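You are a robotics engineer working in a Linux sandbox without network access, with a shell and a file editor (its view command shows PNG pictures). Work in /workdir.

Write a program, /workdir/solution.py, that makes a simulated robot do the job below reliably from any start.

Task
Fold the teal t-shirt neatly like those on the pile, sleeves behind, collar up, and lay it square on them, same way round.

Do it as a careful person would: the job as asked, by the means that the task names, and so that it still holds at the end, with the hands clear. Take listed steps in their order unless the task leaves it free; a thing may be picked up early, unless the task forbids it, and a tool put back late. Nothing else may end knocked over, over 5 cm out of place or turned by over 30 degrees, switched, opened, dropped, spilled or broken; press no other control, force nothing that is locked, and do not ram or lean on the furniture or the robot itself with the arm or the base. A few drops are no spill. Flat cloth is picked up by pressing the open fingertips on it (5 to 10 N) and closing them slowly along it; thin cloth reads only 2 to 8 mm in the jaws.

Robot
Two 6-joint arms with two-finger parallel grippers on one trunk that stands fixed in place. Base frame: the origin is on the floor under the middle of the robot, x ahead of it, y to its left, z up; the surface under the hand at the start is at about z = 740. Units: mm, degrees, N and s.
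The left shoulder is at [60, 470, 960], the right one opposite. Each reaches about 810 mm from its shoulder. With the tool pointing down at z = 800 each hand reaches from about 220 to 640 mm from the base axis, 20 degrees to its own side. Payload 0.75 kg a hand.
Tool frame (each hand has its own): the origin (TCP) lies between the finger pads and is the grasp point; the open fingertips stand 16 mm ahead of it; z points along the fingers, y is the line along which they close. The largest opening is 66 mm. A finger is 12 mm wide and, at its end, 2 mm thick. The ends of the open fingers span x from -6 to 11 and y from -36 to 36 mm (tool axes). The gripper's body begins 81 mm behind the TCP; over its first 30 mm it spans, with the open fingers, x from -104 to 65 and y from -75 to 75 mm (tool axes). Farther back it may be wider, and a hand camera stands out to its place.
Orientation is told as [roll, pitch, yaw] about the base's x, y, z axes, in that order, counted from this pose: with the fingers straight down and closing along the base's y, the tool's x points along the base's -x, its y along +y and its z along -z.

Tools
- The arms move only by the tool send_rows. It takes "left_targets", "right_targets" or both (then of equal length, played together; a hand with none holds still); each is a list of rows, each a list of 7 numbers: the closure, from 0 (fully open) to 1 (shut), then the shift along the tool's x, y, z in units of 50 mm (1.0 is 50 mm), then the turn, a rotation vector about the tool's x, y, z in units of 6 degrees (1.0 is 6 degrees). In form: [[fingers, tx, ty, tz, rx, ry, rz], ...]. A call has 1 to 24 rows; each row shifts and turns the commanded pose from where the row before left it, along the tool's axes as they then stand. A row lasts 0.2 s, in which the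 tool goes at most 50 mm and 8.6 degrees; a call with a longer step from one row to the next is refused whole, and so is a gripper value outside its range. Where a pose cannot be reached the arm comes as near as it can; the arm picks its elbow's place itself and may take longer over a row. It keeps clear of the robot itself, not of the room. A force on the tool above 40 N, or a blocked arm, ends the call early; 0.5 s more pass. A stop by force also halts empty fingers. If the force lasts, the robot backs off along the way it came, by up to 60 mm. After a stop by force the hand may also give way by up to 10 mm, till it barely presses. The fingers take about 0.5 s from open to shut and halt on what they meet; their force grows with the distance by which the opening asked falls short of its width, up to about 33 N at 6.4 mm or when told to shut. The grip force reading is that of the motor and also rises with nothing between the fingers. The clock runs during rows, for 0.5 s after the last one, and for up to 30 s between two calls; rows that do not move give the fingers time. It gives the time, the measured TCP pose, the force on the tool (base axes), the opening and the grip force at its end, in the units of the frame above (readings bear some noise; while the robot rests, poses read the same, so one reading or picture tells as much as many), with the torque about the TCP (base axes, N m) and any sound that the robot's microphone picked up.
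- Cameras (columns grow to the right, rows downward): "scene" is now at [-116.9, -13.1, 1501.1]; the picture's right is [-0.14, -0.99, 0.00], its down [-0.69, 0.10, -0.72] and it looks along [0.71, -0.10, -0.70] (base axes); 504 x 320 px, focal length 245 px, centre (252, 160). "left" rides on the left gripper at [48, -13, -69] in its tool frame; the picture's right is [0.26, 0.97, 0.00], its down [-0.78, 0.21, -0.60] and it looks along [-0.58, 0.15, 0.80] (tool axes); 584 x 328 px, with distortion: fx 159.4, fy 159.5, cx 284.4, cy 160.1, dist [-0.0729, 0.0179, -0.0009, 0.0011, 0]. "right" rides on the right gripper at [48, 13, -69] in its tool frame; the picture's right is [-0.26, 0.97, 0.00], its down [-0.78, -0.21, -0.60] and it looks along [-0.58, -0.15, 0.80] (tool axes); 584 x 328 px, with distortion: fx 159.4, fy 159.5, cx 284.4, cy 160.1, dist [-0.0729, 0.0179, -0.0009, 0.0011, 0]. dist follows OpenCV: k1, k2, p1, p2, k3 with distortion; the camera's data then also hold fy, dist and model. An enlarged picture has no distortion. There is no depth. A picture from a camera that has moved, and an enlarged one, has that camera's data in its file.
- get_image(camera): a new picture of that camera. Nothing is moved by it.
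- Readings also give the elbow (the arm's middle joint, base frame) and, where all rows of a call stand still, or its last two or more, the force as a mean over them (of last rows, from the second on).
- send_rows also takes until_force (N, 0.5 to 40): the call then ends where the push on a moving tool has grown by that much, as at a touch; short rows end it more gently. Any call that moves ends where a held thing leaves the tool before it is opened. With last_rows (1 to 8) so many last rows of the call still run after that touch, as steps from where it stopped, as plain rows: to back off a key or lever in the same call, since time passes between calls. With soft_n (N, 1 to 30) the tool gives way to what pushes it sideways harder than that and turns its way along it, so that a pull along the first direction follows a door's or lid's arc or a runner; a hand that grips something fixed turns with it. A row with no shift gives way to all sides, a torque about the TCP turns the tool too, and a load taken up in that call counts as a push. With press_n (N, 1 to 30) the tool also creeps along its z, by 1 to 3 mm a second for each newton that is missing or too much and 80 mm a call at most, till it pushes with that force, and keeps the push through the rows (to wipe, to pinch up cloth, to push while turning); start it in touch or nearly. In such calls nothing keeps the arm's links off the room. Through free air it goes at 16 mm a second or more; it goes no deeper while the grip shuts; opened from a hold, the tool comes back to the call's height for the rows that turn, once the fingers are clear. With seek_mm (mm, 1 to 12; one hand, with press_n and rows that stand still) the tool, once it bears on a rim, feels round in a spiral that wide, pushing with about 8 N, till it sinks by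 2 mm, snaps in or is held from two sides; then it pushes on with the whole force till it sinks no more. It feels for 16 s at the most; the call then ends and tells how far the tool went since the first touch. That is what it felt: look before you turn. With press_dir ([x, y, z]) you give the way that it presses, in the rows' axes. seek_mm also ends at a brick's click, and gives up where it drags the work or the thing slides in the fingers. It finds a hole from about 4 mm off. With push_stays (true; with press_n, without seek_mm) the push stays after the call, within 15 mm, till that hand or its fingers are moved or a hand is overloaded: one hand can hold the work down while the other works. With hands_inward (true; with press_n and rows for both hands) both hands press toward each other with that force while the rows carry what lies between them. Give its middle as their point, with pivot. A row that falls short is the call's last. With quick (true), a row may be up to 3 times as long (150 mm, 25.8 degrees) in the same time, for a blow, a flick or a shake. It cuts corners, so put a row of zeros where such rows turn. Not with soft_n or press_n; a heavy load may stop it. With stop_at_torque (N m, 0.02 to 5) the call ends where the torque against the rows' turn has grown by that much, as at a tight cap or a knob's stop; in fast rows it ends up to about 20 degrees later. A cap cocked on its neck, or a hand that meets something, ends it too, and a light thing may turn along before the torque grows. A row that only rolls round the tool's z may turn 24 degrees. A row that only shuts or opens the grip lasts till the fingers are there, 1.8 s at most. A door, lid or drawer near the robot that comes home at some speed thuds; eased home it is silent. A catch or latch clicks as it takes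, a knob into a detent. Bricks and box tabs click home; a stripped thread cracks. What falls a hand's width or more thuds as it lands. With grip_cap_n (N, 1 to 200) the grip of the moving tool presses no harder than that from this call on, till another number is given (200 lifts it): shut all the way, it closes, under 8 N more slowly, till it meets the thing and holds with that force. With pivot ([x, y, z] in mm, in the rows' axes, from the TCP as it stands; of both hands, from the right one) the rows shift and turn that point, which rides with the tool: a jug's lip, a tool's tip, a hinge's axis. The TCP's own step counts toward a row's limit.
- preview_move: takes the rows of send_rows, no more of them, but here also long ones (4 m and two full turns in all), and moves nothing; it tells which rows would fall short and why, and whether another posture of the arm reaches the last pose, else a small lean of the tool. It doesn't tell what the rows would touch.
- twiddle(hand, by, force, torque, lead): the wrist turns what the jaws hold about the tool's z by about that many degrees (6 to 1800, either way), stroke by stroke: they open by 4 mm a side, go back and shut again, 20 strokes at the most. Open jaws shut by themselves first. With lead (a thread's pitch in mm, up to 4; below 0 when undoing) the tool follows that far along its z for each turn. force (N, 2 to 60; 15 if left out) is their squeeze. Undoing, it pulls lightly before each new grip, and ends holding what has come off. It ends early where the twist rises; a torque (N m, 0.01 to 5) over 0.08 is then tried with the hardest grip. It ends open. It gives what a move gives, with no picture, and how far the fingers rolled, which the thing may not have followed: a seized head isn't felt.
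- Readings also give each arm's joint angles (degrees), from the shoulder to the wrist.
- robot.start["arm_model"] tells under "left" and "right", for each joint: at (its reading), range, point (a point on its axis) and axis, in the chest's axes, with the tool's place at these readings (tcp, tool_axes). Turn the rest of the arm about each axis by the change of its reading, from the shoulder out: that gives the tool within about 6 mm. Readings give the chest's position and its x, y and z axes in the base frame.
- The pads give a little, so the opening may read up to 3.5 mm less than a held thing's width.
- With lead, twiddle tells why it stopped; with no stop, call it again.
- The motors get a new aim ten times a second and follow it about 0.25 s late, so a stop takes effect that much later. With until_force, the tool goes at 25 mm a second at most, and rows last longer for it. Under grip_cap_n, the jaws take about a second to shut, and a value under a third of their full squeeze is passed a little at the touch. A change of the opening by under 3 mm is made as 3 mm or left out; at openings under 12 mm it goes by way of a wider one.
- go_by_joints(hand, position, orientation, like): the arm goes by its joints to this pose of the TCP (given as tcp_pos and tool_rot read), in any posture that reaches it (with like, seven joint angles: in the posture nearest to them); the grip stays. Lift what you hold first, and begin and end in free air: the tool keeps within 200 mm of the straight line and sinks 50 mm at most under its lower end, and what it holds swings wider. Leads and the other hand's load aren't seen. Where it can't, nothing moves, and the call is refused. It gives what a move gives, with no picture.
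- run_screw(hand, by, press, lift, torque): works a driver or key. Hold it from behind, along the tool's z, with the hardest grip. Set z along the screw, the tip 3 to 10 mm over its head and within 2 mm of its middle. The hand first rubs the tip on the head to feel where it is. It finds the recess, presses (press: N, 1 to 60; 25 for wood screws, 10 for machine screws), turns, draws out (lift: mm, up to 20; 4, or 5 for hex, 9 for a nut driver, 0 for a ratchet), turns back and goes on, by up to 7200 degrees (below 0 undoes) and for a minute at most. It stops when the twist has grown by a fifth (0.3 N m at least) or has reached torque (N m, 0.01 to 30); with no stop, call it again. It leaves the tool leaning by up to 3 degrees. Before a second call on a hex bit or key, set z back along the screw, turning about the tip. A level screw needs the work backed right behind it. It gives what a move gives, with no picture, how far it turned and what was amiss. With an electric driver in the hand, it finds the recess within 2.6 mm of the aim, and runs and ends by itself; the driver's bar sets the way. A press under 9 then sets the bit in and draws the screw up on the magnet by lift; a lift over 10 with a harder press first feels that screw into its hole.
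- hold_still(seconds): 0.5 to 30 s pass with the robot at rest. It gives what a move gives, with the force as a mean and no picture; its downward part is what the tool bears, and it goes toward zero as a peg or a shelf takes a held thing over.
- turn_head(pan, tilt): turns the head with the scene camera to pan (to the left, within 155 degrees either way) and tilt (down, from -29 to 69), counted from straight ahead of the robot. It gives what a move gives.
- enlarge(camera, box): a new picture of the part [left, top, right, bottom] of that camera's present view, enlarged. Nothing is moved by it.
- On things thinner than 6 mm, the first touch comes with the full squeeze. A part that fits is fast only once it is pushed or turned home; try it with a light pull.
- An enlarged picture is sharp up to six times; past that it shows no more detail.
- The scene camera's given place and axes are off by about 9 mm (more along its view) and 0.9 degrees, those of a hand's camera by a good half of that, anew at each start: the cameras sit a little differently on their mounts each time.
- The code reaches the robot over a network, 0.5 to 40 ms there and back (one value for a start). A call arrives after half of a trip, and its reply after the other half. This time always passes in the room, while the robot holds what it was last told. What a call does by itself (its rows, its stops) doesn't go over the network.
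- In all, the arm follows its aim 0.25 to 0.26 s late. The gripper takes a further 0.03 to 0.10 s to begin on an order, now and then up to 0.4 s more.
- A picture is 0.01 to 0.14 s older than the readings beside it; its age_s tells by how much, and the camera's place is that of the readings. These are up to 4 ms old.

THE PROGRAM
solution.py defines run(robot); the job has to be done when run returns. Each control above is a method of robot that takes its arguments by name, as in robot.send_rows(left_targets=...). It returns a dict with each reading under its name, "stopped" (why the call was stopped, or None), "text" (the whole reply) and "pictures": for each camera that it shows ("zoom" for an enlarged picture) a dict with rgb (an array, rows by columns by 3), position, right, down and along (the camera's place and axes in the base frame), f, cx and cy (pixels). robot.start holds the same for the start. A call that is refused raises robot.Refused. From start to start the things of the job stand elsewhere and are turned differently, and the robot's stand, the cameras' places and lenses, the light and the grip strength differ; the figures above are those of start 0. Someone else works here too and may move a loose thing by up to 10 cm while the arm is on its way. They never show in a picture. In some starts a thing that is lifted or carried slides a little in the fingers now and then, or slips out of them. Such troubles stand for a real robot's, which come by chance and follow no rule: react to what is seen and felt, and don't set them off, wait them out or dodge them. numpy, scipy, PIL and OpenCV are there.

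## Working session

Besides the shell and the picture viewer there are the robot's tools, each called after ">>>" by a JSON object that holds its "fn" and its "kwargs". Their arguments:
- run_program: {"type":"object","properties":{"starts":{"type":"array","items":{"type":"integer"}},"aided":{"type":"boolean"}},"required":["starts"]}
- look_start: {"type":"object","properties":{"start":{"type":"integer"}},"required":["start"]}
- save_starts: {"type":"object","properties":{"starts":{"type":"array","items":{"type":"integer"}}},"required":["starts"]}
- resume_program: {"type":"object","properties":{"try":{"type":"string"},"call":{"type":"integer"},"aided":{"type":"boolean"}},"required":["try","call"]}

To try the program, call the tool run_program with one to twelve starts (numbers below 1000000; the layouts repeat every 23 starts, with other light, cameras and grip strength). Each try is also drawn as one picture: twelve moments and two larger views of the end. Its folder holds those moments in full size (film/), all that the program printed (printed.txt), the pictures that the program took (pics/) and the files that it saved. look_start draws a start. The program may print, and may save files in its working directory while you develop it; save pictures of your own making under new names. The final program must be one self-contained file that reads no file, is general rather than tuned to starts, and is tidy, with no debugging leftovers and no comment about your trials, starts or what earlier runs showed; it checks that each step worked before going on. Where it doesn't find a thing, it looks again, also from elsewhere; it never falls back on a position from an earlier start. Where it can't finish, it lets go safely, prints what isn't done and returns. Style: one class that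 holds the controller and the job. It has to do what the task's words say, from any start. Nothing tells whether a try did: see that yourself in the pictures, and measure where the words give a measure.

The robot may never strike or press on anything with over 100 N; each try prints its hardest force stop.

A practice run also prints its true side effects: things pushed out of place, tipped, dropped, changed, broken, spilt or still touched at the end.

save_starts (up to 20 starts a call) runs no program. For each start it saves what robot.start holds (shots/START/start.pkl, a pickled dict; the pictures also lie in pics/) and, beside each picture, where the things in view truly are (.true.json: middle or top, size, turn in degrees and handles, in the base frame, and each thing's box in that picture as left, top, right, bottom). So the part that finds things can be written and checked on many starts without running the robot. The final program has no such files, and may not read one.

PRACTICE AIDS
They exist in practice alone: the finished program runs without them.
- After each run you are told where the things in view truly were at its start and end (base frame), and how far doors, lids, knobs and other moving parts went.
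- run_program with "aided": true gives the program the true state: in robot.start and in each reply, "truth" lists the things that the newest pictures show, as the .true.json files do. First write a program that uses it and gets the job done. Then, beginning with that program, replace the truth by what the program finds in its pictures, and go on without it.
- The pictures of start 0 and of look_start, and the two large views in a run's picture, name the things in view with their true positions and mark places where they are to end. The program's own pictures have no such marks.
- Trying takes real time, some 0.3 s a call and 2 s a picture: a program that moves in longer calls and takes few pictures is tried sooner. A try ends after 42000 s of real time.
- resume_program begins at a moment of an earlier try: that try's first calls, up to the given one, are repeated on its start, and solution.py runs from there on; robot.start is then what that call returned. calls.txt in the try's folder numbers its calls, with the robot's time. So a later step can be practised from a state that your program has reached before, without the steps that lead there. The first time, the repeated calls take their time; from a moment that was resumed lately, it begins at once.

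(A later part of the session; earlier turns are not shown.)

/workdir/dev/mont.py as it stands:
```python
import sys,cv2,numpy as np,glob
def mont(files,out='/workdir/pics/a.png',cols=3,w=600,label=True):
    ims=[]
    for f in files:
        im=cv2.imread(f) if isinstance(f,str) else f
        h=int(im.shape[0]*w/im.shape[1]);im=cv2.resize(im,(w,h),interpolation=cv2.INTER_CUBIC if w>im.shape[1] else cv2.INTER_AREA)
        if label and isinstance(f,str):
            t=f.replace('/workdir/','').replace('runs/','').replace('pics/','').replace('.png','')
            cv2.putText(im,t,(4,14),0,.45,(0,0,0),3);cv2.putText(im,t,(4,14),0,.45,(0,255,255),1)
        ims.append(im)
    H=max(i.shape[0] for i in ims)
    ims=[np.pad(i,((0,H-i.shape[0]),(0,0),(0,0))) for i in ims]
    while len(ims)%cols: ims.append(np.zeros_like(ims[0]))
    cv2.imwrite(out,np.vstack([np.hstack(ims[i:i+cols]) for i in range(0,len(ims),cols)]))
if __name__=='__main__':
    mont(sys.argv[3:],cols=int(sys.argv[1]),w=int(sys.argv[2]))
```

>>> {"fn": "run_program", "kwargs": {"starts": [1,3,5,8,12,13,16,17,19,4], "aided": true}}

```text
start 1: the program ran to its end; ended at 29 s after 15 calls; force stops 0; side effects: crew tee is still touched; picture: runs/006_start1/film.png
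truly, at the start (base frame, mm): teal crew t-shirt middle [426.0, 18.0, 768.0], its own corners (two of the hem, then the upper outer ends) [[361.0, 27.0, 742.0], [400.0, -55.0, 742.0], [434.0, -78.0, 741.0], [371.0, 94.0, 741.0]], the middle of its top edge [527.0, 10.0, 742.0], 20% lying open; folded red crew t-shirt middle [323.0, -269.0, 771.0], turned -105.0 degrees; folded blue crew t-shirt middle [330.0, -280.0, 750.0], turned -108.0 degrees
truly, at the end (base frame, mm): teal crew t-shirt middle [366.0, 121.0, 756.0], its own corners (two of the hem, then the upper outer ends) [[388.0, 81.0, 745.0], [397.0, -4.0, 742.0], [352.0, -77.0, 741.0], [379.0, 351.0, 750.0]], the middle of its top edge [461.0, 118.0, 742.0], 39% lying open; folded red crew t-shirt middle [323.0, -269.0, 771.0], turned -105.0 degrees; folded blue crew t-shirt middle [330.0, -280.0, 750.0], turned -108.0 degrees
variant 0
[near] t=4.4 real=12 stop=None
    l p=[346.5, 66.8, 765.1] cmd=[341.8, 72.2, 764.0] rot=[0.6, -0.4, -54.6] F=[-0.4, 0.7, 1.2] w=46.2 gf=0.1
    r p=[423.6, -72.3, 773.6] cmd=[422.4, -77.0, 763.5] rot=[0.2, -15.8, 47.5] F=[0.1, 0.3, 1.6] w=45.9 gf=0.0
[pinched] t=11.9 real=178 stop=None
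    l p=[350.1, 66.3, 757.9] cmd=[341.8, 72.2, 764.0] rot=[0.8, -0.9, -54.7] F=[-1.5, 2.5, 8.3] w=3.4 gf=31.5
    r p=[426.6, -69.1, 760.9] cmd=[422.4, -77.0, 763.5] rot=[0.2, -16.1, 47.4] F=[-2.8, -3.0, 7.1] w=2.2 gf=31.4
[up] t=14.7 real=227 stop=None
    l p=[465.4, 353.3, 1101.2] cmd=[480.0, 368.0, 1120.0] rot=[-1.0, -48.7, -15.7] F=[-0.3, -8.1, -2.4] w=3.4 gf=31.1
    r p=[464.9, -90.2, 1094.8] cmd=[480.0, -108.0, 1120.0] rot=[1.5, -48.6, 42.2] F=[-0.5, 8.7, -1.2] w=2.2 gf=30.9
   truth {'centre': [486.0, 127.0, 1078.0], 'top_z': 1150.0, 'own_corners': [[450.0, 96.0, 988.0], [472.0, -2.0, 1032.0], [479.0, -84.0, 1072.0], [449.0, 358.0, 1058.0]], 'lies_open': 0.18, 'neck': [482.0, 143.0, 979.0]}
[laid] t=18.5 real=283 stop=None
    l p=[351.4, 355.6, 772.5] cmd=[350.0, 368.0, 775.0] rot=[-0.1, -21.6, -21.1] F=[0.3, -8.7, 1.0] w=3.4 gf=31.0
    r p=[347.3, -91.5, 775.5] cmd=[350.0, -108.0, 775.0] rot=[0.1, -22.6, 52.6] F=[1.3, 9.1, 0.4] w=2.2 gf=31.0
   truth {'centre': [375.0, 128.0, 765.0], 'top_z': 822.0, 'own_corners': [[388.0, 81.0, 744.0], [400.0, -3.0, 742.0], [352.0, -86.0, 752.0], [382.0, 365.0, 741.0]], 'lies_open': 0.3, 'neck': [449.0, 134.0, 742.0]}
[parked] t=20.6 real=308 stop=None
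    l p=[349.1, 364.3, 770.1] cmd=[300.0, 640.0, 1050.0] rot=[-0.2, -21.0, -19.5] F=[0.1, -1.2, 0.2] w=39.4 gf=0.1
    r p=[339.8, -82.8, 776.5] cmd=[330.0, -450.0, 1050.0] rot=[0.2, -23.0, 53.7] F=[-0.9, -0.7, -0.6] w=39.1 gf=0.1
   truth {'centre': [366.0, 121.0, 756.0], 'top_z': 810.0, 'own_corners': [[388.0, 81.0, 745.0], [397.0, -4.0, 742.0], [352.0, -77.0, 741.0], [379.0, 352.0, 749.0]], 'lies_open': 0.39, 'neck': [461.0, 118.0, 742.0]}
[rest] t=25.3 real=336 stop=None
    l p=[348.4, 364.6, 769.7] cmd=[300.0, 640.0, 1050.0] rot=[-0.2, -20.9, -19.5] F=[0.6, -0.7, 1.6] w=39.4 gf=0.2
    r p=[340.2, -82.8, 776.7] cmd=[330.0, -450.0, 1050.0] rot=[0.2, -23.0, 53.7] F=[-0.7, 0.2, -0.5] w=39.1 gf=0.1
[rest] t=28.8 real=354 stop=None
    l p=[348.0, 364.9, 769.5] cmd=[300.0, 640.0, 1050.0] rot=[-0.2, -20.9, -19.5] F=[0.2, -1.2, 0.7] w=39.4 gf=0.0
    r p=[340.1, -83.1, 776.7] cmd=[330.0, -450.0, 1050.0] rot=[0.2, -23.0, 53.7] F=[-0.4, -0.8, -0.4] w=39.1 gf=0.0

start 3: the program ran to its end; ended at 28 s after 16 calls; force stops 0; side effects: none; picture: runs/006_start3/film.png
truly, at the start (base frame, mm): teal crew t-shirt middle [345.0, 20.0, 768.0], its own corners (two of the hem, then the upper outer ends) [[280.0, 32.0, 742.0], [317.0, -52.0, 742.0], [350.0, -76.0, 741.0], [293.0, 98.0, 741.0]], the middle of its top edge [446.0, 10.0, 742.0], 21% lying open; folded red crew t-shirt middle [407.0, -271.0, 771.0], turned -69.0 degrees; folded blue crew t-shirt middle [420.0, -273.0, 750.0], turned -72.0 degrees
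truly, at the end (base frame, mm): teal crew t-shirt middle [410.0, 156.0, 747.0], its own corners (two of the hem, then the upper outer ends) [[578.0, 331.0, 742.0], [588.0, 15.0, 742.0], [362.0, -75.0, 748.0], [382.0, 367.0, 741.0]], the middle of its top edge [447.0, 125.0, 746.0], 64% lying open; folded red crew t-shirt middle [407.0, -271.0, 771.0], turned -69.0 degrees; folded blue crew t-shirt middle [420.0, -273.0, 750.0], turned -72.0 degrees
variant 1
[near] t=4.4 real=11 stop=None
    l p=[269.5, 77.4, 768.0] cmd=[262.4, 77.6, 764.0] rot=[0.6, -0.5, -62.0] F=[0.3, 0.9, 0.4] w=45.9 gf=0.1
    r p=[339.6, -71.6, 768.7] cmd=[338.5, -75.4, 763.5] rot=[0.0, -15.6, 55.1] F=[0.3, 0.2, 1.6] w=45.9 gf=0.1
[pinched] t=7.1 real=77 stop=None
    l p=[272.5, 77.4, 764.4] cmd=[262.4, 77.6, 764.0] rot=[0.9, -0.8, -62.3] F=[1.2, -0.9, 6.9] w=3.4 gf=23.0
    r p=[343.2, -68.6, 758.2] cmd=[338.5, -75.4, 763.5] rot=[0.4, -16.2, 54.8] F=[-2.1, -3.2, 6.9] w=1.7 gf=30.7
[up] t=9.9 real=142 stop=None
    l p=[465.5, 363.4, 1106.7] cmd=[480.0, 368.0, 1120.0] rot=[-0.8, -48.9, -13.7] F=[0.1, -1.8, -3.0] w=2.8 gf=20.6
    r p=[475.0, -109.6, 1095.3] cmd=[480.0, -108.0, 1120.0] rot=[0.8, -48.2, 40.5] F=[0.2, 2.3, -2.1] w=1.7 gf=30.7
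   truth {'centre': [488.0, 155.0, 1013.0], 'top_z': 1106.0, 'own_corners': [[485.0, 317.0, 837.0], [450.0, 57.0, 835.0], [483.0, -98.0, 1086.0], [465.0, 366.0, 1026.0]], 'lies_open': 0.16, 'neck': [503.0, 126.0, 985.0]}
[laid] t=15.9 real=221 stop=None
    l p=[340.0, 364.1, 775.7] cmd=[350.0, 368.0, 775.0] rot=[-0.3, -21.0, -19.9] F=[-1.5, -1.3, 0.5] w=2.8 gf=21.2
    r p=[347.0, -110.2, 771.3] cmd=[350.0, -108.0, 775.0] rot=[0.2, -20.6, 51.2] F=[-1.8, 0.0, 0.4] w=1.7 gf=31.1
   truth {'centre': [415.0, 153.0, 750.0], 'top_z': 778.0, 'own_corners': [[577.0, 331.0, 742.0], [592.0, 18.0, 742.0], [351.0, -103.0, 755.0], [380.0, 371.0, 741.0]], 'lies_open': 0.6, 'neck': [444.0, 124.0, 746.0]}
[parked] t=19.7 real=243 stop=None
    l p=[288.7, 637.9, 1039.4] cmd=[300.0, 640.0, 1050.0] rot=[-1.4, -0.5, 0.1] F=[-1.2, -1.3, -1.6] w=39.8 gf=0.0
    r p=[325.6, -451.3, 1033.2] cmd=[330.0, -450.0, 1050.0] rot=[1.1, 1.1, 0.0] F=[-0.3, 0.1, -0.5] w=39.8 gf=0.0
   truth {'centre': [410.0, 156.0, 747.0], 'top_z': 772.0, 'own_corners': [[578.0, 331.0, 742.0], [588.0, 15.0, 742.0], [362.0, -75.0, 748.0], [382.0, 367.0, 741.0]], 'lies_open': 0.64, 'neck': [447.0, 125.0, 746.0]}
[rest] t=24.3 real=248 stop=None
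    l p=[289.1, 638.4, 1040.8] cmd=[300.0, 640.0, 1050.0] rot=[-1.4, -0.5, 0.1] F=[0.4, -1.2, -0.9] w=39.8 gf=0.1
    r p=[325.5, -451.6, 1034.6] cmd=[330.0, -450.0, 1050.0] rot=[1.1, 1.0, 0.1] F=[0.0, 0.6, -1.6] w=39.8 gf=0.0
[rest] t=27.8 real=250 stop=None
    l p=[289.5, 639.0, 1041.3] cmd=[300.0, 640.0, 1050.0] rot=[-1.3, -0.5, 0.1] F=[-0.5, -1.7, -1.7] w=39.8 gf=0.1
    r p=[325.6, -451.6, 1035.4] cmd=[330.0, -450.0, 1050.0] rot=[1.1, 0.9, 0.1] F=[-1.0, 0.0, -0.8] w=39.8 gf=0.0

start 5: the program ran to its end; ended at 42 s after 15 calls; force stops 0; side effects: none; picture: runs/006_start5/film.png
truly, at the start (base frame, mm): teal crew t-shirt middle [416.0, 44.0, 768.0], its own corners (two of the hem, then the upper outer ends) [[351.0, 49.0, 742.0], [397.0, -31.0, 742.0], [432.0, -51.0, 741.0], [357.0, 116.0, 741.0]], the middle of its top edge [518.0, 44.0, 742.0], 21% lying open; folded red crew t-shirt middle [360.0, -413.0, 771.0], turned -90.0 degrees
truly, at the end (base frame, mm): teal crew t-shirt middle [409.0, 194.0, 748.0], its own corners (two of the hem, then the upper outer ends) [[590.0, 334.0, 749.0], [547.0, 11.0, 745.0], [370.0, -21.0, 747.0], [393.0, 370.0, 741.0]], the middle of its top edge [437.0, 157.0, 746.0], 60% lying open; folded red crew t-shirt middle [360.0, -413.0, 771.0], turned -90.0 degrees; folded blue crew t-shirt middle [371.0, -422.0, 750.0], turned -93.0 degrees
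ariant 2
[near] t=4.4 real=9 stop=None
    l p=[333.1, 89.8, 770.5] cmd=[328.5, 92.3, 764.0] rot=[0.3, -0.6, -54.4] F=[0.1, -0.3, 1.2] w=46.2 gf=0.0
    r p=[419.5, -46.5, 771.3] cmd=[419.9, -51.2, 763.5] rot=[-0.1, -15.6, 49.5] F=[-0.6, -0.5, 1.5] w=46.2 gf=0.0
[pinched] t=21.5 real=314 stop=None
    l p=[335.4, 89.9, 756.8] cmd=[328.5, 92.3, 764.0] rot=[0.4, -0.9, -54.6] F=[-0.4, 1.9, 7.3] w=2.3 gf=33.2
    r p=[424.9, -44.8, 756.4] cmd=[419.9, -51.2, 763.5] rot=[0.0, -15.8, 49.3] F=[-3.2, -4.8, 7.7] w=2.5 gf=12.0
[up] t=24.3 real=343 stop=None
    l p=[470.2, 361.8, 1099.6] cmd=[480.0, 368.0, 1120.0] rot=[-1.3, -48.6, -14.0] F=[-0.1, -4.1, -2.7] w=2.3 gf=33.0
    r p=[470.5, -103.2, 1096.5] cmd=[480.0, -108.0, 1120.0] rot=[0.8, -48.3, 41.3] F=[-0.2, 3.3, -1.4] w=2.7 gf=11.9
   truth {'centre': [486.0, 155.0, 1018.0], 'top_z': 1112.0, 'own_corners': [[503.0, 322.0, 846.0], [507.0, 26.0, 836.0], [484.0, -101.0, 1097.0], [466.0, 368.0, 1013.0]], 'lies_open': 0.14, 'neck': [494.0, 125.0, 986.0]}
[laid] t=28.5 real=377 stop=None
    l p=[357.2, 363.5, 816.9] cmd=[350.0, 368.0, 775.0] rot=[-1.3, -27.0, -18.7] F=[2.2, -4.3, -2.4] w=2.3 gf=33.0
    r p=[345.4, -105.2, 811.0] cmd=[350.0, -108.0, 775.0] rot=[0.0, -30.1, 51.8] F=[1.5, 4.7, -1.5] w=2.7 gf=12.3
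   truth {'centre': [415.0, 156.0, 770.0], 'top_z': 821.0, 'own_corners': [[564.0, 331.0, 750.0], [578.0, 10.0, 746.0], [361.0, -103.0, 806.0], [382.0, 359.0, 741.0]], 'lies_open': 0.54, 'neck': [437.0, 126.0, 746.0]}
[parked] t=33.4 real=397 stop=None
    l p=[269.1, 650.9, 1059.7] cmd=[300.0, 640.0, 1050.0] rot=[-4.6, -7.0, 1.0] F=[-1.2, -2.3, -0.8] w=39.3 gf=0.0
    r p=[298.4, -483.8, 1027.8] cmd=[330.0, -450.0, 1050.0] rot=[9.5, -6.3, -0.3] F=[-1.8, 1.1, -1.6] w=39.7 gf=0.1
   truth {'centre': [409.0, 194.0, 748.0], 'top_z': 784.0, 'own_corners': [[590.0, 334.0, 749.0], [547.0, 11.0, 745.0], [370.0, -21.0, 747.0], [393.0, 370.0, 741.0]], 'lies_open': 0.6, 'neck': [437.0, 157.0, 746.0]}
[rest] t=38.1 real=402 stop=None
    l p=[269.4, 652.0, 1060.9] cmd=[300.0, 640.0, 1050.0] rot=[-4.6, -7.0, 0.9] F=[-2.0, -1.0, -2.0] w=39.3 gf=0.0
    r p=[298.5, -485.1, 1028.6] cmd=[330.0, -450.0, 1050.0] rot=[9.3, -6.2, -0.5] F=[-2.0, 0.2, -1.3] w=39.7 gf=0.0
[rest] t=41.7 real=404 stop=None
    l p=[269.7, 652.4, 1061.5] cmd=[300.0, 640.0, 1050.0] rot=[-4.5, -7.0, 0.9] F=[-0.5, -1.6, -1.0] w=39.3 gf=0.1
    r p=[298.8, -485.0, 1029.1] cmd=[330.0, -450.0, 1050.0] rot=[9.2, -6.3, -0.5] F=[-1.6, 0.0, -0.9] w=39.7 gf=0.1

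start 8: the program ran to its end; ended at 25 s after 15 calls; force stops 0; side effects: none; picture: runs/006_start8/film.png
truly, at the start (base frame, mm): teal crew t-shirt middle [411.0, 115.0, 768.0], its own corners (two of the hem, then the upper outer ends) [[346.0, 117.0, 742.0], [395.0, 39.0, 742.0], [431.0, 20.0, 741.0], [349.0, 184.0, 741.0]], the middle of its top edge [513.0, 119.0, 742.0], 20% lying open; folded red crew t-shirt middle [430.0, -385.0, 771.0], turned -101.0 degrees; folded blue crew t-shirt middle [438.0, -399.0, 750.0], turned -104.0 degrees
truly, at the end (base frame, mm): teal crew t-shirt middle [497.0, -111.0, 760.0], its own corners (two of the hem, then the upper outer ends) [[339.0, -190.0, 742.0], [551.0, -100.0, 754.0], [368.0, -105.0, 753.0], [492.0, -189.0, 741.0]], the middle of its top edge [598.0, -73.0, 794.0], 30% lying open; folded red crew t-shirt middle [430.0, -385.0, 771.0], turned -101.0 degrees; folded blue crew t-shirt middle [438.0, -399.0, 750.0], turned -104.0 degrees
5] rot=[0.0, -15.4, 53.0] F=[0.1, 0.6, 0.9] w=46.2 gf=0.0
[pinched] t=6.6 real=69 stop=None
    l p=[354.4, 180.9, 761.5] cmd=[349.0, 184.0, 764.0] rot=[0.3, -1.3, -44.8] F=[-0.5, -0.4, 9.5] w=7.3 gf=21.8
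    r p=[434.4, 20.4, 756.1] cmd=[428.5, 16.7, 763.5] rot=[0.1, -15.0, 52.7] F=[-5.1, -6.5, 6.6] w=2.5 gf=32.9
STOPPED stopped in row 9 (left hand): the held thing left the tool; the commanded pose is now the measured one
[up] t=9.0 real=126 stop=stopped in row 9 (left hand): the held thing left the tool; the commanded pose is now the measured one
    l p=[470.2, 370.8, 1101.7] cmd=[470.2, 370.8, 1101.7] rot=[-0.6, -48.6, -13.4] F=[0.3, 0.2, -1.3] w=0.6 gf=0.1
    r p=[478.7, -111.6, 1100.4] cmd=[478.7, -111.6, 1100.4] rot=[0.6, -48.1, 39.9] F=[0.5, 0.8, -0.6] w=2.5 gf=33.1
   truth {'centre': [500.0, -175.0, 857.0], 'top_z': 1106.0, 'own_corners': [[348.0, -128.0, 742.0], [549.0, -221.0, 791.0], [492.0, -107.0, 1097.0], [459.0, -206.0, 741.0]], 'lies_open': 0.21, 'neck': [594.0, -190.0, 900.0]}
[laid] t=12.9 real=192 stop=None
    l p=[359.2, 368.3, 781.8] cmd=[350.0, 368.0, 775.0] rot=[0.1, -21.0, -18.8] F=[1.3, 0.1, 1.1] w=0.6 gf=0.1
    r p=[356.3, -101.9, 782.6] cmd=[350.0, -108.0, 775.0] rot=[-0.2, -21.0, 51.2] F=[1.4, 0.3, 1.4] w=2.5 gf=32.7
   truth {'centre': [495.0, -110.0, 761.0], 'top_z': 814.0, 'own_corners': [[339.0, -190.0, 742.0], [551.0, -99.0, 755.0], [368.0, -98.0, 773.0], [492.0, -189.0, 741.0]], 'lies_open': 0.28, 'neck': [593.0, -70.0, 798.0]}
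[parked] t=16.7 real=211 stop=None
    l p=[298.3, 637.3, 1046.7] cmd=[300.0, 640.0, 1050.0] rot=[-0.9, -0.4, 0.1] F=[-1.5, -1.3, -2.0] w=39.5 gf=0.1
    r p=[326.9, -445.5, 1040.9] cmd=[330.0, -450.0, 1050.0] rot=[1.1, 0.5, 0.0] F=[-0.4, -0.3, -2.0] w=39.5 gf=0.0
   truth {'centre': [497.0, -111.0, 760.0], 'top_z': 813.0, 'own_corners': [[339.0, -190.0, 742.0], [551.0, -100.0, 754.0], [368.0, -105.0, 753.0], [492.0, -189.0, 741.0]], 'lies_open': 0.3, 'neck': [598.0, -73.0, 794.0]}
[rest] t=21.3 real=216 stop=None
    l p=[298.7, 638.0, 1048.4] cmd=[300.0, 640.0, 1050.0] rot=[-0.9, -0.2, 0.1] F=[-1.5, -1.3, -0.9] w=39.5 gf=0.1
    r p=[327.1, -446.1, 1042.7] cmd=[330.0, -450.0, 1050.0] rot=[1.1, 0.4, 0.2] F=[0.5, 0.9, -0.3] w=39.5 gf=0.1
[rest] t=24.9 real=218 stop=None
    l p=[298.8, 638.5, 1048.8] cmd=[300.0, 640.0, 1050.0] rot=[-0.9, -0.3, 0.1] F=[-2.0, -2.0, -1.4] w=39.5 gf=0.0
    r p=[327.6, -445.9, 1043.5] cmd=[330.0, -450.0, 1050.0] rot=[1.1, 0.3, 0.2] F=[0.2, 0.2, -2.0] w=39.5 gf=0.1

start 12: the program ran to its end; ended at 30 s after 15 calls; force stops 0; side effects: none; picture: runs/006_start12/film.png
truly, at the start (base frame, mm): teal crew t-shirt middle [439.0, 64.0, 768.0], its own corners (two of the hem, then the upper outer ends) [[374.0, 65.0, 742.0], [424.0, -11.0, 742.0], [461.0, -30.0, 741.0], [375.0, 132.0, 741.0]], the middle of its top edge [541.0, 71.0, 742.0], 20% lying open; folded red crew t-shirt middle [327.0, -251.0, 771.0], turned -80.0 degrees; folded blue crew t-shirt middle [341.0, -251.0, 750.0], turned -83.0 degrees
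truly, at the end (base frame, mm): teal crew t-shirt middle [420.0, 28.0, 747.0], its own corners (two of the hem, then the upper outer ends) [[461.0, 280.0, 743.0], [651.0, 13.0, 745.0], [371.0, -139.0, 750.0], [282.0, 170.0, 741.0]], the middle of its top edge [472.0, 10.0, 746.0], 62% lying open; folded red crew t-shirt middle [328.0, -260.0, 771.0], turned -83.0 degrees; folded blue crew t-shirt middle [341.0, -253.0, 750.0], turned -83.0 degrees
variant 4
[near] t=4.2 real=9 stop=None
    l p=[354.0, 104.6, 769.7] cmd=[349.1, 106.5, 764.0] rot=[0.6, -0.4, -51.3] F=[0.1, -1.1, 1.5] w=46.1 gf=0.0
    r p=[448.3, -26.9, 770.9] cmd=[448.6, -30.3, 763.5] rot=[0.1, -15.5, 48.4] F=[0.4, 0.1, 1.3] w=46.4 gf=0.1
[pinched] t=11.9 real=184 stop=None
    l p=[357.2, 105.0, 758.3] cmd=[349.1, 106.5, 764.0] rot=[0.6, -0.8, -51.4] F=[-0.1, 0.5, 6.8] w=3.1 gf=29.4
    r p=[452.2, -22.3, 756.0] cmd=[448.6, -30.3, 763.5] rot=[0.2, -16.0, 48.3] F=[-3.2, -3.3, 7.2] w=2.0 gf=6.5
[up] t=14.6 real=226 stop=None
    l p=[467.4, 365.8, 1100.8] cmd=[480.0, 385.0, 1120.0] rot=[-0.5, -48.7, -13.5] F=[0.1, -7.3, -1.9] w=3.1 gf=29.6
    r p=[463.7, -111.6, 1096.4] cmd=[480.0, -125.0, 1120.0] rot=[1.5, -48.9, 40.2] F=[0.5, 7.6, -0.8] w=2.0 gf=6.6
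   truth {'centre': [483.0, 158.0, 1021.0], 'top_z': 1112.0, 'own_corners': [[516.0, 312.0, 839.0], [503.0, 27.0, 835.0], [475.0, -105.0, 1082.0], [466.0, 367.0, 1052.0]], 'lies_open': 0.15, 'neck': [497.0, 134.0, 1005.0]}
[laid] t=18.4 real=270 stop=None
    l p=[348.3, 376.2, 772.1] cmd=[350.0, 385.0, 775.0] rot=[0.0, -21.4, -18.1] F=[0.4, -7.3, 1.4] w=3.2 gf=29.7
    r p=[347.8, -111.7, 773.2] cmd=[350.0, -125.0, 775.0] rot=[0.2, -22.4, 51.1] F=[0.1, 8.4, 0.2] w=2.0 gf=7.1
   truth {'centre': [420.0, 166.0, 752.0], 'top_z': 783.0, 'own_corners': [[596.0, 329.0, 742.0], [597.0, 16.0, 745.0], [352.0, -105.0, 755.0], [365.0, 367.0, 741.0]], 'lies_open': 0.6, 'neck': [435.0, 139.0, 750.0]}
[parked] t=21.9 real=289 stop=None
    l p=[291.7, 635.8, 1037.7] cmd=[300.0, 640.0, 1050.0] rot=[-1.2, -0.5, 0.0] F=[-1.9, -1.7, -0.8] w=39.2 gf=0.0
    r p=[324.7, -451.7, 1029.7] cmd=[330.0, -450.0, 1050.0] rot=[1.1, 0.7, -0.1] F=[0.1, 0.4, -2.0] w=40.0 gf=0.0
   truth {'centre': [420.0, 28.0, 747.0], 'top_z': 782.0, 'own_corners': [[461.0, 280.0, 743.0], [651.0, 13.0, 745.0], [371.0, -139.0, 750.0], [282.0, 170.0, 741.0]], 'lies_open': 0.62, 'neck': [472.0, 10.0, 746.0]}
[rest] t=26.5 real=294 stop=None
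    l p=[292.2, 637.2, 1038.7] cmd=[300.0, 640.0, 1050.0] rot=[-1.2, -0.5, 0.0] F=[-2.2, -2.2, -0.3] w=39.2 gf=0.1
    r p=[324.7, -452.2, 1032.5] cmd=[330.0, -450.0, 1050.0] rot=[1.1, 0.6, -0.1] F=[-0.7, 0.5, -1.1] w=40.0 gf=0.1
[rest] t=30.0 real=296 stop=None
    l p=[292.2, 637.4, 1038.9] cmd=[300.0, 640.0, 1050.0] rot=[-1.1, -0.6, 0.0] F=[-2.0, -1.6, -1.2] w=39.2 gf=0.0
    r p=[324.9, -452.4, 1033.0] cmd=[330.0, -450.0, 1050.0] rot=[1.2, 0.5, -0.1] F=[0.5, 1.1, -0.9] w=40.0 gf=0.1

start 13: the program ran to its end; ended at 30 s after 15 calls; force stops 0; side effects: none; picture: runs/006_start13/film.png
truly, at the start (base frame, mm): teal crew t-shirt middle [439.0, 66.0, 768.0], its own corners (two of the hem, then the upper outer ends) [[384.0, 102.0, 742.0], [385.0, 10.0, 742.0], [406.0, -25.0, 741.0], [422.0, 158.0, 741.0]], the middle of its top edge [528.0, 16.0, 742.0], 20% lying open; folded red crew t-shirt middle [450.0, -357.0, 771.0], turned -115.0 degrees
truly, at the end (base frame, mm): teal crew t-shirt middle [486.0, 141.0, 746.0], its own corners (two of the hem, then the upper outer ends) [[324.0, 336.0, 742.0], [283.0, 13.0, 745.0], [542.0, -94.0, 748.0], [538.0, 334.0, 749.0]], the middle of its top edge [461.0, 121.0, 742.0], 68% lying open; folded red crew t-shirt middle [450.0, -357.0, 771.0], turned -115.0 degrees; folded blue crew t-shirt middle [455.0, -363.0, 750.0], turned -117.0 degrees
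variant 5
[near] t=4.3 real=10 stop=None
    l p=[390.7, 150.1, 768.7] cmd=[385.6, 151.1, 764.0] rot=[0.4, -0.5, -44.2] F=[1.1, -0.8, -0.1] w=46.2 gf=0.0
    r p=[397.2, -15.7, 770.1] cmd=[397.1, -20.2, 763.5] rot=[0.2, -15.4, 53.1] F=[0.0, 0.6, 1.2] w=46.0 gf=0.1
[pinched] t=12.1 real=154 stop=None
    l p=[394.2, 150.6, 757.7] cmd=[385.6, 151.1, 764.0] rot=[0.5, -1.2, -44.1] F=[0.6, -0.2, 6.7] w=3.5 gf=17.4
    r p=[402.5, -12.6, 757.8] cmd=[397.1, -20.2, 763.5] rot=[0.4, -16.0, 52.8] F=[-2.7, -2.2, 7.1] w=3.2 gf=6.6
[up] t=14.6 real=199 stop=None
    l p=[467.9, 358.0, 1101.2] cmd=[480.0, 368.0, 1120.0] rot=[-0.8, -48.6, -14.3] F=[0.4, -4.3, -2.4] w=3.2 gf=16.6
    r p=[468.7, -102.7, 1096.7] cmd=[480.0, -108.0, 1120.0] rot=[1.4, -48.5, 40.9] F=[-0.5, 4.2, -2.3] w=3.7 gf=7.2
   truth {'centre': [482.0, 162.0, 1026.0], 'top_z': 1119.0, 'own_corners': [[437.0, 320.0, 850.0], [486.0, 36.0, 864.0], [474.0, -93.0, 1078.0], [478.0, 340.0, 1055.0]], 'lies_open': 0.2, 'neck': [495.0, 139.0, 1002.0]}
[laid] t=18.3 real=248 stop=None
    l p=[544.7, 356.0, 770.1] cmd=[560.0, 368.0, 775.0] rot=[-0.4, -29.7, -12.6] F=[-2.2, -2.2, 0.2] w=3.2 gf=16.4
    r p=[546.2, -99.7, 767.2] cmd=[560.0, -108.0, 775.0] rot=[0.7, -29.7, 36.9] F=[-3.7, -0.8, 0.7] w=3.5 gf=6.5
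   truth {'centre': [485.0, 162.0, 751.0], 'top_z': 781.0, 'own_corners': [[308.0, 340.0, 742.0], [295.0, 17.0, 747.0], [548.0, -92.0, 750.0], [529.0, 349.0, 752.0]], 'lies_open': 0.64, 'neck': [469.0, 142.0, 742.0]}
[parked] t=22.3 real=277 stop=None
    l p=[291.8, 637.5, 1034.0] cmd=[300.0, 640.0, 1050.0] rot=[-1.7, 0.3, 0.2] F=[0.1, 0.6, -2.2] w=39.1 gf=0.1
    r p=[328.9, -453.2, 1036.9] cmd=[330.0, -450.0, 1050.0] rot=[1.3, 0.1, -0.2] F=[2.1, 0.4, 1.3] w=39.3 gf=0.0
   truth {'centre': [486.0, 141.0, 746.0], 'top_z': 774.0, 'own_corners': [[324.0, 336.0, 742.0], [283.0, 13.0, 745.0], [542.0, -94.0, 748.0], [538.0, 334.0, 749.0]], 'lies_open': 0.68, 'neck': [461.0, 121.0, 742.0]}
[rest] t=26.9 real=282 stop=None
    l p=[291.7, 637.8, 1035.3] cmd=[300.0, 640.0, 1050.0] rot=[-1.6, 0.3, 0.1] F=[-0.3, -1.0, -1.3] w=39.1 gf=0.1
    r p=[327.7, -453.7, 1037.2] cmd=[330.0, -450.0, 1050.0] rot=[1.3, 0.3, -0.1] F=[2.3, 0.2, 0.2] w=39.3 gf=0.0
[rest] t=30.4 real=284 stop=None
    l p=[291.6, 637.9, 1036.1] cmd=[300.0, 640.0, 1050.0] rot=[-1.5, 0.2, 0.1] F=[0.5, 0.2, -1.4] w=39.1 gf=0.0
    r p=[327.1, -453.7, 1037.0] cmd=[330.0, -450.0, 1050.0] rot=[1.3, 0.3, -0.1] F=[1.6, 0.7, 0.5] w=39.3 gf=0.0

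start 16: the program ran to its end; ended at 27 s after 15 calls; force stops 0; side effects: none; picture: runs/006_start16/film.png
truly, at the start (base frame, mm): teal crew t-shirt middle [408.0, 39.0, 768.0], its own corners (two of the hem, then the upper outer ends) [[343.0, 39.0, 742.0], [395.0, -37.0, 742.0], [431.0, -55.0, 741.0], [343.0, 106.0, 741.0]], the middle of its top edge [510.0, 47.0, 742.0], 20% lying open; folded red crew t-shirt middle [383.0, -327.0, 771.0], turned -63.0 degrees; folded blue crew t-shirt middle [396.0, -332.0, 750.0], turned -65.0 degrees
truly, at the end (base frame, mm): teal crew t-shirt middle [424.0, 141.0, 746.0], its own corners (two of the hem, then the upper outer ends) [[582.0, 332.0, 747.0], [590.0, 31.0, 741.0], [345.0, -104.0, 753.0], [365.0, 344.0, 741.0]], the middle of its top edge [464.0, 115.0, 746.0], 66% lying open; folded red crew t-shirt middle [383.0, -327.0, 771.0], turned -63.0 degrees; folded blue crew t-shirt middle [396.0, -332.0, 750.0], turned -65.0 degrees
variant 0
[near] t=4.9 real=11 stop=None
    l p=[323.8, 81.9, 769.4] cmd=[317.2, 80.7, 764.0] rot=[0.3, -0.5, -55.7] F=[0.0, 0.5, 0.9] w=46.1 gf=0.0
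    r p=[421.7, -54.3, 770.4] cmd=[418.4, -55.3, 763.5] rot=[0.0, -15.6, 49.1] F=[0.4, -0.2, 0.4] w=45.4 gf=0.0
[pinched] t=8.3 real=88 stop=None
    l p=[325.7, 82.1, 761.2] cmd=[317.2, 80.7, 764.0] rot=[0.6, -0.7, -55.7] F=[0.2, 3.2, 6.7] w=4.1 gf=19.5
    r p=[420.4, -50.6, 759.6] cmd=[418.4, -55.3, 763.5] rot=[-0.2, -15.4, 49.8] F=[-5.5, -7.4, 8.9] w=2.4 gf=20.1
[up] t=11.0 real=141 stop=None
    l p=[468.7, 361.2, 1102.8] cmd=[480.0, 368.0, 1120.0] rot=[-0.8, -48.5, -13.8] F=[0.0, -1.9, -2.2] w=3.2 gf=30.4
    r p=[474.8, -105.4, 1094.8] cmd=[480.0, -108.0, 1120.0] rot=[0.6, -48.3, 40.9] F=[0.1, 1.5, -1.8] w=2.4 gf=20.2
   truth {'centre': [486.0, 156.0, 1009.0], 'top_z': 1104.0, 'own_corners': [[488.0, 326.0, 832.0], [487.0, 21.0, 821.0], [483.0, -92.0, 1089.0], [459.0, 360.0, 1046.0]], 'lies_open': 0.14, 'neck': [492.0, 131.0, 980.0]}
[laid] t=15.1 real=204 stop=None
    l p=[346.9, 362.6, 774.4] cmd=[350.0, 368.0, 775.0] rot=[-0.3, -20.8, -19.5] F=[0.8, -1.9, 1.2] w=3.2 gf=30.4
    r p=[354.0, -106.3, 774.2] cmd=[350.0, -108.0, 775.0] rot=[0.2, -21.2, 51.1] F=[-0.2, 0.8, 1.1] w=2.4 gf=19.9
   truth {'centre': [428.0, 158.0, 750.0], 'top_z': 779.0, 'own_corners': [[600.0, 333.0, 746.0], [588.0, 32.0, 742.0], [357.0, -95.0, 762.0], [373.0, 371.0, 741.0]], 'lies_open': 0.61, 'neck': [457.0, 133.0, 749.0]}
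[parked] t=19.0 real=233 stop=None
    l p=[290.0, 634.9, 1039.8] cmd=[300.0, 640.0, 1050.0] rot=[-1.2, -0.2, 0.0] F=[-2.4, -1.5, -0.4] w=39.2 gf=0.0
    r p=[328.8, -451.1, 1034.0] cmd=[330.0, -450.0, 1050.0] rot=[1.1, 1.1, 0.4] F=[-1.1, 1.5, -1.2] w=39.3 gf=0.0
   truth {'centre': [424.0, 141.0, 746.0], 'top_z': 763.0, 'own_corners': [[582.0, 332.0, 747.0], [590.0, 31.0, 741.0], [345.0, -104.0, 753.0], [365.0, 344.0, 741.0]], 'lies_open': 0.66, 'neck': [464.0, 115.0, 746.0]}
[rest] t=23.8 real=237 stop=None
    l p=[290.2, 635.2, 1040.4] cmd=[300.0, 640.0, 1050.0] rot=[-1.3, -0.1, 0.0] F=[-0.9, -0.1, -0.6] w=39.2 gf=0.2
    r p=[329.3, -451.2, 1035.2] cmd=[330.0, -450.0, 1050.0] rot=[1.1, 0.9, 0.3] F=[-0.2, -0.4, -1.9] w=39.3 gf=0.0
[rest] t=27.3 real=238 stop=None
    l p=[290.4, 635.6, 1040.7] cmd=[300.0, 640.0, 1050.0] rot=[-1.2, -0.1, 0.0] F=[-0.9, -0.9, -1.8] w=39.2 gf=0.2
    r p=[329.5, -451.3, 1035.8] cmd=[330.0, -450.0, 1050.0] rot=[1.1, 0.8, 0.3] F=[0.4, 1.0, -1.1] w=39.3 gf=0.1

start 17: the program ran to its end; ended at 25 s after 16 calls; force stops 0; side effects: none; picture: runs/006_start17/film.png
truly, at the start (base frame, mm): teal crew t-shirt middle [381.0, 117.0, 768.0], its own corners (two of the hem, then the upper outer ends) [[319.0, 137.0, 742.0], [344.0, 49.0, 742.0], [374.0, 21.0, 741.0], [340.0, 201.0, 741.0]], the middle of its top edge [480.0, 94.0, 742.0], 20% lying open; folded red crew t-shirt middle [469.0, -318.0, 771.0], turned -77.0 degrees; folded blue crew t-shirt middle [483.0, -317.0, 750.0], turned -80.0 degrees
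truly, at the end (base frame, mm): teal crew t-shirt middle [440.0, 189.0, 748.0], its own corners (two of the hem, then the upper outer ends) [[629.0, 323.0, 742.0], [586.0, 10.0, 743.0], [382.0, -25.0, 744.0], [431.0, 364.0, 741.0]], the middle of its top edge [461.0, 150.0, 750.0], 61% lying open; folded red crew t-shirt middle [469.0, -318.0, 771.0], turned -77.0 degrees; folded blue crew t-shirt middle [483.0, -317.0, 750.0], turned -80.0 degrees
variant 1
[near] t=4.8 real=10 stop=None
    l p=[312.1, 183.1, 769.5] cmd=[307.7, 184.5, 764.0] rot=[0.3, -0.3, -48.3] F=[-0.9, 0.8, 2.0] w=45.2 gf=0.0
    r p=[371.1, 21.4, 770.0] cmd=[363.2, 23.2, 763.5] rot=[-0.1, -15.7, 57.5] F=[1.7, -0.4, 0.7] w=46.0 gf=0.1
[pinched] t=7.7 real=68 stop=None
    l p=[312.4, 182.7, 756.2] cmd=[307.7, 184.5, 764.0] rot=[0.2, -0.9, -48.7] F=[-1.9, 3.3, 9.8] w=2.9 gf=30.5
    r p=[371.0, 26.2, 759.7] cmd=[363.2, 23.2, 763.5] rot=[0.0, -15.9, 58.0] F=[-4.6, -7.1, 10.1] w=3.4 gf=25.2
[up] t=10.3 real=120 stop=None
    l p=[472.6, 360.5, 1103.1] cmd=[480.0, 368.0, 1120.0] rot=[-1.5, -48.5, -13.7] F=[0.2, -3.0, -3.2] w=2.9 gf=30.3
    r p=[466.7, -101.0, 1095.0] cmd=[480.0, -108.0, 1120.0] rot=[0.9, -48.4, 41.1] F=[0.5, 2.9, -0.8] w=3.4 gf=26.5
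   truth {'centre': [487.0, 162.0, 1016.0], 'top_z': 1110.0, 'own_corners': [[516.0, 326.0, 842.0], [494.0, 33.0, 822.0], [475.0, -92.0, 1081.0], [481.0, 343.0, 1053.0]], 'lies_open': 0.14, 'neck': [496.0, 137.0, 989.0]}
[laid] t=15.3 real=195 stop=None
    l p=[407.8, 364.0, 833.4] cmd=[350.0, 368.0, 775.0] rot=[-0.2, -32.4, -17.3] F=[2.1, -3.8, -1.9] w=2.9 gf=30.0
    r p=[347.2, -100.4, 796.6] cmd=[350.0, -108.0, 775.0] rot=[0.1, -31.3, 51.5] F=[0.7, 3.3, -0.1] w=3.4 gf=26.0
   truth {'centre': [443.0, 162.0, 771.0], 'top_z': 837.0, 'own_corners': [[614.0, 322.0, 742.0], [602.0, 11.0, 743.0], [350.0, -93.0, 780.0], [422.0, 352.0, 778.0]], 'lies_open': 0.54, 'neck': [455.0, 133.0, 746.0]}
[parked] t=17.1 real=211 stop=None
    l p=[407.6, 366.0, 837.5] cmd=[300.0, 640.0, 1050.0] rot=[-0.4, -32.8, -16.9] F=[1.6, -1.6, -1.8] w=39.9 gf=0.1
    r p=[340.5, -109.8, 818.8] cmd=[330.0, -450.0, 1050.0] rot=[0.1, -30.0, 51.4] F=[1.3, 2.7, -1.5] w=39.4 gf=0.0
   truth {'centre': [440.0, 189.0, 748.0], 'top_z': 776.0, 'own_corners': [[629.0, 323.0, 742.0], [586.0, 10.0, 743.0], [382.0, -25.0, 744.0], [431.0, 364.0, 741.0]], 'lies_open': 0.61, 'neck': [461.0, 150.0, 750.0]}
[rest] t=21.8 real=214 stop=None
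    l p=[407.2, 366.6, 837.7] cmd=[300.0, 640.0, 1050.0] rot=[-0.5, -32.7, -16.7] F=[1.2, -1.4, 0.3] w=39.9 gf=0.0
    r p=[340.0, -110.5, 818.8] cmd=[330.0, -450.0, 1050.0] rot=[0.1, -29.9, 51.4] F=[1.0, 2.2, -1.5] w=39.4 gf=0.1
[rest] t=25.3 real=216 stop=None
    l p=[407.1, 366.8, 837.8] cmd=[300.0, 640.0, 1050.0] rot=[-0.5, -32.7, -16.7] F=[2.3, -1.5, -1.7] w=39.9 gf=0.0
    r p=[339.9, -110.8, 818.9] cmd=[330.0, -450.0, 1050.0] rot=[0.1, -29.9, 51.4] F=[0.7, 2.1, -1.0] w=39.4 gf=0.1

start 19: the program ran to its end; ended at 27 s after 15 calls; force stops 0; side effects: none; picture: runs/006_start19/film.png
truly, at the start (base frame, mm): teal crew t-shirt middle [427.0, 85.0, 768.0], its own corners (two of the hem, then the upper outer ends) [[362.0, 82.0, 742.0], [417.0, 8.0, 742.0], [454.0, -8.0, 741.0], [359.0, 149.0, 741.0]], the middle of its top edge [528.0, 97.0, 742.0], 20% lying open; folded red crew t-shirt middle [470.0, -212.0, 771.0], turned -72.0 degrees; folded blue crew t-shirt middle [483.0, -212.0, 750.0], turned -75.0 degrees
truly, at the end (base frame, mm): teal crew t-shirt middle [397.0, 123.0, 746.0], its own corners (two of the hem, then the upper outer ends) [[547.0, 317.0, 747.0], [593.0, -3.0, 742.0], [333.0, -115.0, 754.0], [339.0, 283.0, 741.0]], the middle of its top edge [438.0, 96.0, 746.0], 65% lying open; folded red crew t-shirt middle [470.0, -212.0, 771.0], turned -72.0 degrees; folded blue crew t-shirt middle [483.0, -212.0, 750.0], turned -75.0 degrees
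variant 2
[near] t=4.3 real=11 stop=None
    l p=[340.6, 124.7, 768.8] cmd=[334.5, 122.5, 764.0] rot=[0.2, -0.3, -50.8] F=[1.2, 2.7, 1.7] w=45.9 gf=0.1
    r p=[444.4, -6.9, 771.4] cmd=[441.6, -8.5, 763.5] rot=[0.1, -15.6, 50.2] F=[-0.9, -3.2, 1.3] w=45.9 gf=0.1
[pinched] t=7.9 real=86 stop=None
    l p=[343.3, 123.8, 759.9] cmd=[334.5, 122.5, 764.0] rot=[0.4, -0.8, -50.8] F=[-2.7, 6.1, 7.8] w=3.0 gf=23.1
    r p=[448.8, -5.3, 754.8] cmd=[441.6, -8.5, 763.5] rot=[-0.3, -15.4, 50.7] F=[-4.5, -9.2, 6.6] w=2.6 gf=16.0
[up] t=10.4 real=139 stop=None
    l p=[467.8, 359.2, 1100.5] cmd=[480.0, 368.0, 1120.0] rot=[-0.9, -48.4, -14.0] F=[0.8, -2.6, -1.8] w=3.0 gf=24.2
    r p=[468.1, -103.3, 1097.1] cmd=[480.0, -108.0, 1120.0] rot=[0.7, -48.4, 41.0] F=[-0.6, 2.2, -1.6] w=2.6 gf=16.8
   truth {'centre': [480.0, 152.0, 1015.0], 'top_z': 1111.0, 'own_corners': [[483.0, 316.0, 837.0], [493.0, 13.0, 830.0], [475.0, -98.0, 1099.0], [452.0, 348.0, 1038.0]], 'lies_open': 0.14, 'neck': [483.0, 125.0, 986.0]}
[laid] t=14.9 real=203 stop=None
    l p=[340.5, 363.5, 771.0] cmd=[350.0, 368.0, 775.0] rot=[-0.4, -20.4, -19.5] F=[-1.3, -1.3, 1.6] w=3.0 gf=23.9
    r p=[344.7, -104.6, 772.4] cmd=[350.0, -108.0, 775.0] rot=[0.3, -20.9, 51.4] F=[-2.2, 0.3, 0.9] w=2.6 gf=16.8
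   truth {'centre': [406.0, 153.0, 750.0], 'top_z': 778.0, 'own_corners': [[569.0, 322.0, 748.0], [573.0, 2.0, 742.0], [350.0, -99.0, 766.0], [358.0, 330.0, 741.0]], 'lies_open': 0.57, 'neck': [428.0, 126.0, 746.0]}
[parked] t=18.7 real=227 stop=None
    l p=[288.9, 634.7, 1036.6] cmd=[300.0, 640.0, 1050.0] rot=[-1.5, -0.1, 0.0] F=[-1.5, -1.4, -0.8] w=40.0 gf=0.1
    r p=[324.2, -450.2, 1033.3] cmd=[330.0, -450.0, 1050.0] rot=[1.6, 0.8, 0.3] F=[0.5, -0.4, -2.0] w=39.6 gf=0.1
   truth {'centre': [397.0, 123.0, 746.0], 'top_z': 769.0, 'own_corners': [[547.0, 317.0, 747.0], [593.0, -3.0, 742.0], [333.0, -115.0, 754.0], [339.0, 283.0, 741.0]], 'lies_open': 0.65, 'neck': [438.0, 96.0, 746.0]}
[rest] t=23.4 real=231 stop=None
    l p=[289.1, 635.3, 1037.4] cmd=[300.0, 640.0, 1050.0] rot=[-1.4, -0.1, -0.1] F=[-1.8, -1.1, -0.8] w=40.0 gf=0.0
    r p=[324.8, -450.3, 1035.0] cmd=[330.0, -450.0, 1050.0] rot=[1.6, 0.6, 0.3] F=[0.3, -0.5, -1.0] w=39.6 gf=0.1
[rest] t=26.9 real=234 stop=None
    l p=[289.2, 635.6, 1037.8] cmd=[300.0, 640.0, 1050.0] rot=[-1.4, -0.1, -0.1] F=[-1.2, -0.8, -0.6] w=40.0 gf=0.1
    r p=[325.1, -450.3, 1035.5] cmd=[330.0, -450.0, 1050.0] rot=[1.6, 0.5, 0.3] F=[0.7, 0.6, -1.3] w=39.6 gf=0.1

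start 4: the program ran to its end; ended at 31 s after 15 calls; force stops 0; side effects: none; picture: runs/006_start4/film.png
truly, at the start (base frame, mm): teal crew t-shirt middle [335.0, 49.0, 768.0], its own corners (two of the hem, then the upper outer ends) [[272.0, 66.0, 742.0], [301.0, -21.0, 742.0], [332.0, -48.0, 741.0], [290.0, 131.0, 741.0]], the middle of its top edge [435.0, 30.0, 742.0], 21% lying open; folded red crew t-shirt middle [453.0, -315.0, 771.0], turned -110.0 degrees; folded blue crew t-shirt middle [458.0, -323.0, 750.0], turned -113.0 degrees
truly, at the end (base frame, mm): teal crew t-shirt middle [422.0, 179.0, 748.0], its own corners (two of the hem, then the upper outer ends) [[603.0, 304.0, 741.0], [590.0, 4.0, 743.0], [372.0, -23.0, 744.0], [353.0, 378.0, 756.0]], the middle of its top edge [433.0, 172.0, 746.0], 66% lying open; folded red crew t-shirt middle [453.0, -315.0, 771.0], turned -110.0 degrees; folded blue crew t-shirt middle [458.0, -323.0, 750.0], turned -113.0 degrees
variant 3
[near] t=4.6 real=11 stop=None
    l p=[293.8, 127.2, 769.5] cmd=[290.0, 131.0, 764.0] rot=[0.2, -0.6, -55.9] F=[0.7, -0.1, 0.4] w=45.9 gf=0.1
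    r p=[333.7, -50.6, 772.1] cmd=[329.8, -51.5, 763.5] rot=[-0.2, -15.8, 56.8] F=[-0.3, 0.3, 1.3] w=45.9 gf=0.0
[pinched] t=12.1 real=163 stop=None
    l p=[294.0, 124.9, 762.3] cmd=[290.0, 131.0, 764.0] rot=[0.1, -1.3, -56.1] F=[0.2, -1.5, 7.6] w=7.8 gf=3.1
    r p=[336.2, -44.8, 756.2] cmd=[329.8, -51.5, 763.5] rot=[-0.3, -16.1, 57.3] F=[-0.8, -2.0, 8.1] w=3.1 gf=32.2
[up] t=14.8 real=208 stop=None
    l p=[473.2, 365.8, 1101.6] cmd=[480.0, 368.0, 1120.0] rot=[-1.1, -48.6, -13.7] F=[0.0, -3.4, -1.9] w=3.7 gf=27.1
    r p=[468.8, -106.1, 1095.8] cmd=[480.0, -108.0, 1120.0] rot=[0.8, -48.3, 41.2] F=[1.6, 3.4, -1.0] w=3.1 gf=32.1
   truth {'centre': [496.0, 145.0, 1012.0], 'top_z': 1111.0, 'own_corners': [[545.0, 301.0, 825.0], [508.0, 5.0, 813.0], [481.0, -99.0, 1086.0], [483.0, 360.0, 1092.0]], 'lies_open': 0.18, 'neck': [517.0, 135.0, 1019.0]}
[laid] t=18.6 real=255 stop=None
    l p=[351.8, 369.4, 775.8] cmd=[350.0, 368.0, 775.0] rot=[-0.1, -21.1, -19.5] F=[1.1, -2.2, 1.2] w=3.7 gf=27.5
    r p=[348.4, -105.3, 773.0] cmd=[350.0, -108.0, 775.0] rot=[0.0, -21.4, 51.7] F=[-0.2, 3.3, 0.8] w=2.8 gf=32.6
   truth {'centre': [428.0, 150.0, 752.0], 'top_z': 784.0, 'own_corners': [[594.0, 300.0, 741.0], [597.0, 11.0, 742.0], [354.0, -98.0, 759.0], [354.0, 366.0, 762.0]], 'lies_open': 0.61, 'neck': [431.0, 142.0, 749.0]}
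[parked] t=22.4 real=275 stop=None
    l p=[296.0, 643.2, 1037.4] cmd=[300.0, 640.0, 1050.0] rot=[-1.4, -0.1, 0.1] F=[-1.9, -2.0, -1.2] w=39.7 gf=0.1
    r p=[325.2, -454.0, 1033.2] cmd=[330.0, -450.0, 1050.0] rot=[1.2, 1.0, 0.2] F=[0.6, 0.2, -0.8] w=40.0 gf=0.0
   truth {'centre': [422.0, 179.0, 748.0], 'top_z': 775.0, 'own_corners': [[603.0, 304.0, 741.0], [590.0, 4.0, 743.0], [372.0, -23.0, 744.0], [353.0, 378.0, 756.0]], 'lies_open': 0.66, 'neck': [433.0, 172.0, 746.0]}
[rest] t=27.1 real=279 stop=None
    l p=[296.7, 644.2, 1038.9] cmd=[300.0, 640.0, 1050.0] rot=[-1.3, -0.2, 0.0] F=[-1.1, -1.4, -1.7] w=39.7 gf=0.1
    r p=[325.9, -454.4, 1034.5] cmd=[330.0, -450.0, 1050.0] rot=[1.2, 0.8, 0.4] F=[0.3, 0.8, -0.8] w=40.0 gf=0.1
[rest] t=30.6 real=282 stop=None
    l p=[296.9, 644.5, 1039.4] cmd=[300.0, 640.0, 1050.0] rot=[-1.2, -0.2, 0.0] F=[-1.5, -2.0, -1.2] w=39.7 gf=0.1
    r p=[325.9, -454.4, 1035.3] cmd=[330.0, -450.0, 1050.0] rot=[1.2, 0.7, 0.3] F=[-0.2, 0.8, -0.8] w=40.0 gf=0.0
```

```bash
cd /workdir; python3 dev/mont.py 3 640 $(for s in 3 16 19 4 13 12 17 5 1; do ls runs/006_start$s/pics/*zoom.png | tail -1; done)
```

```text
(no output)
```

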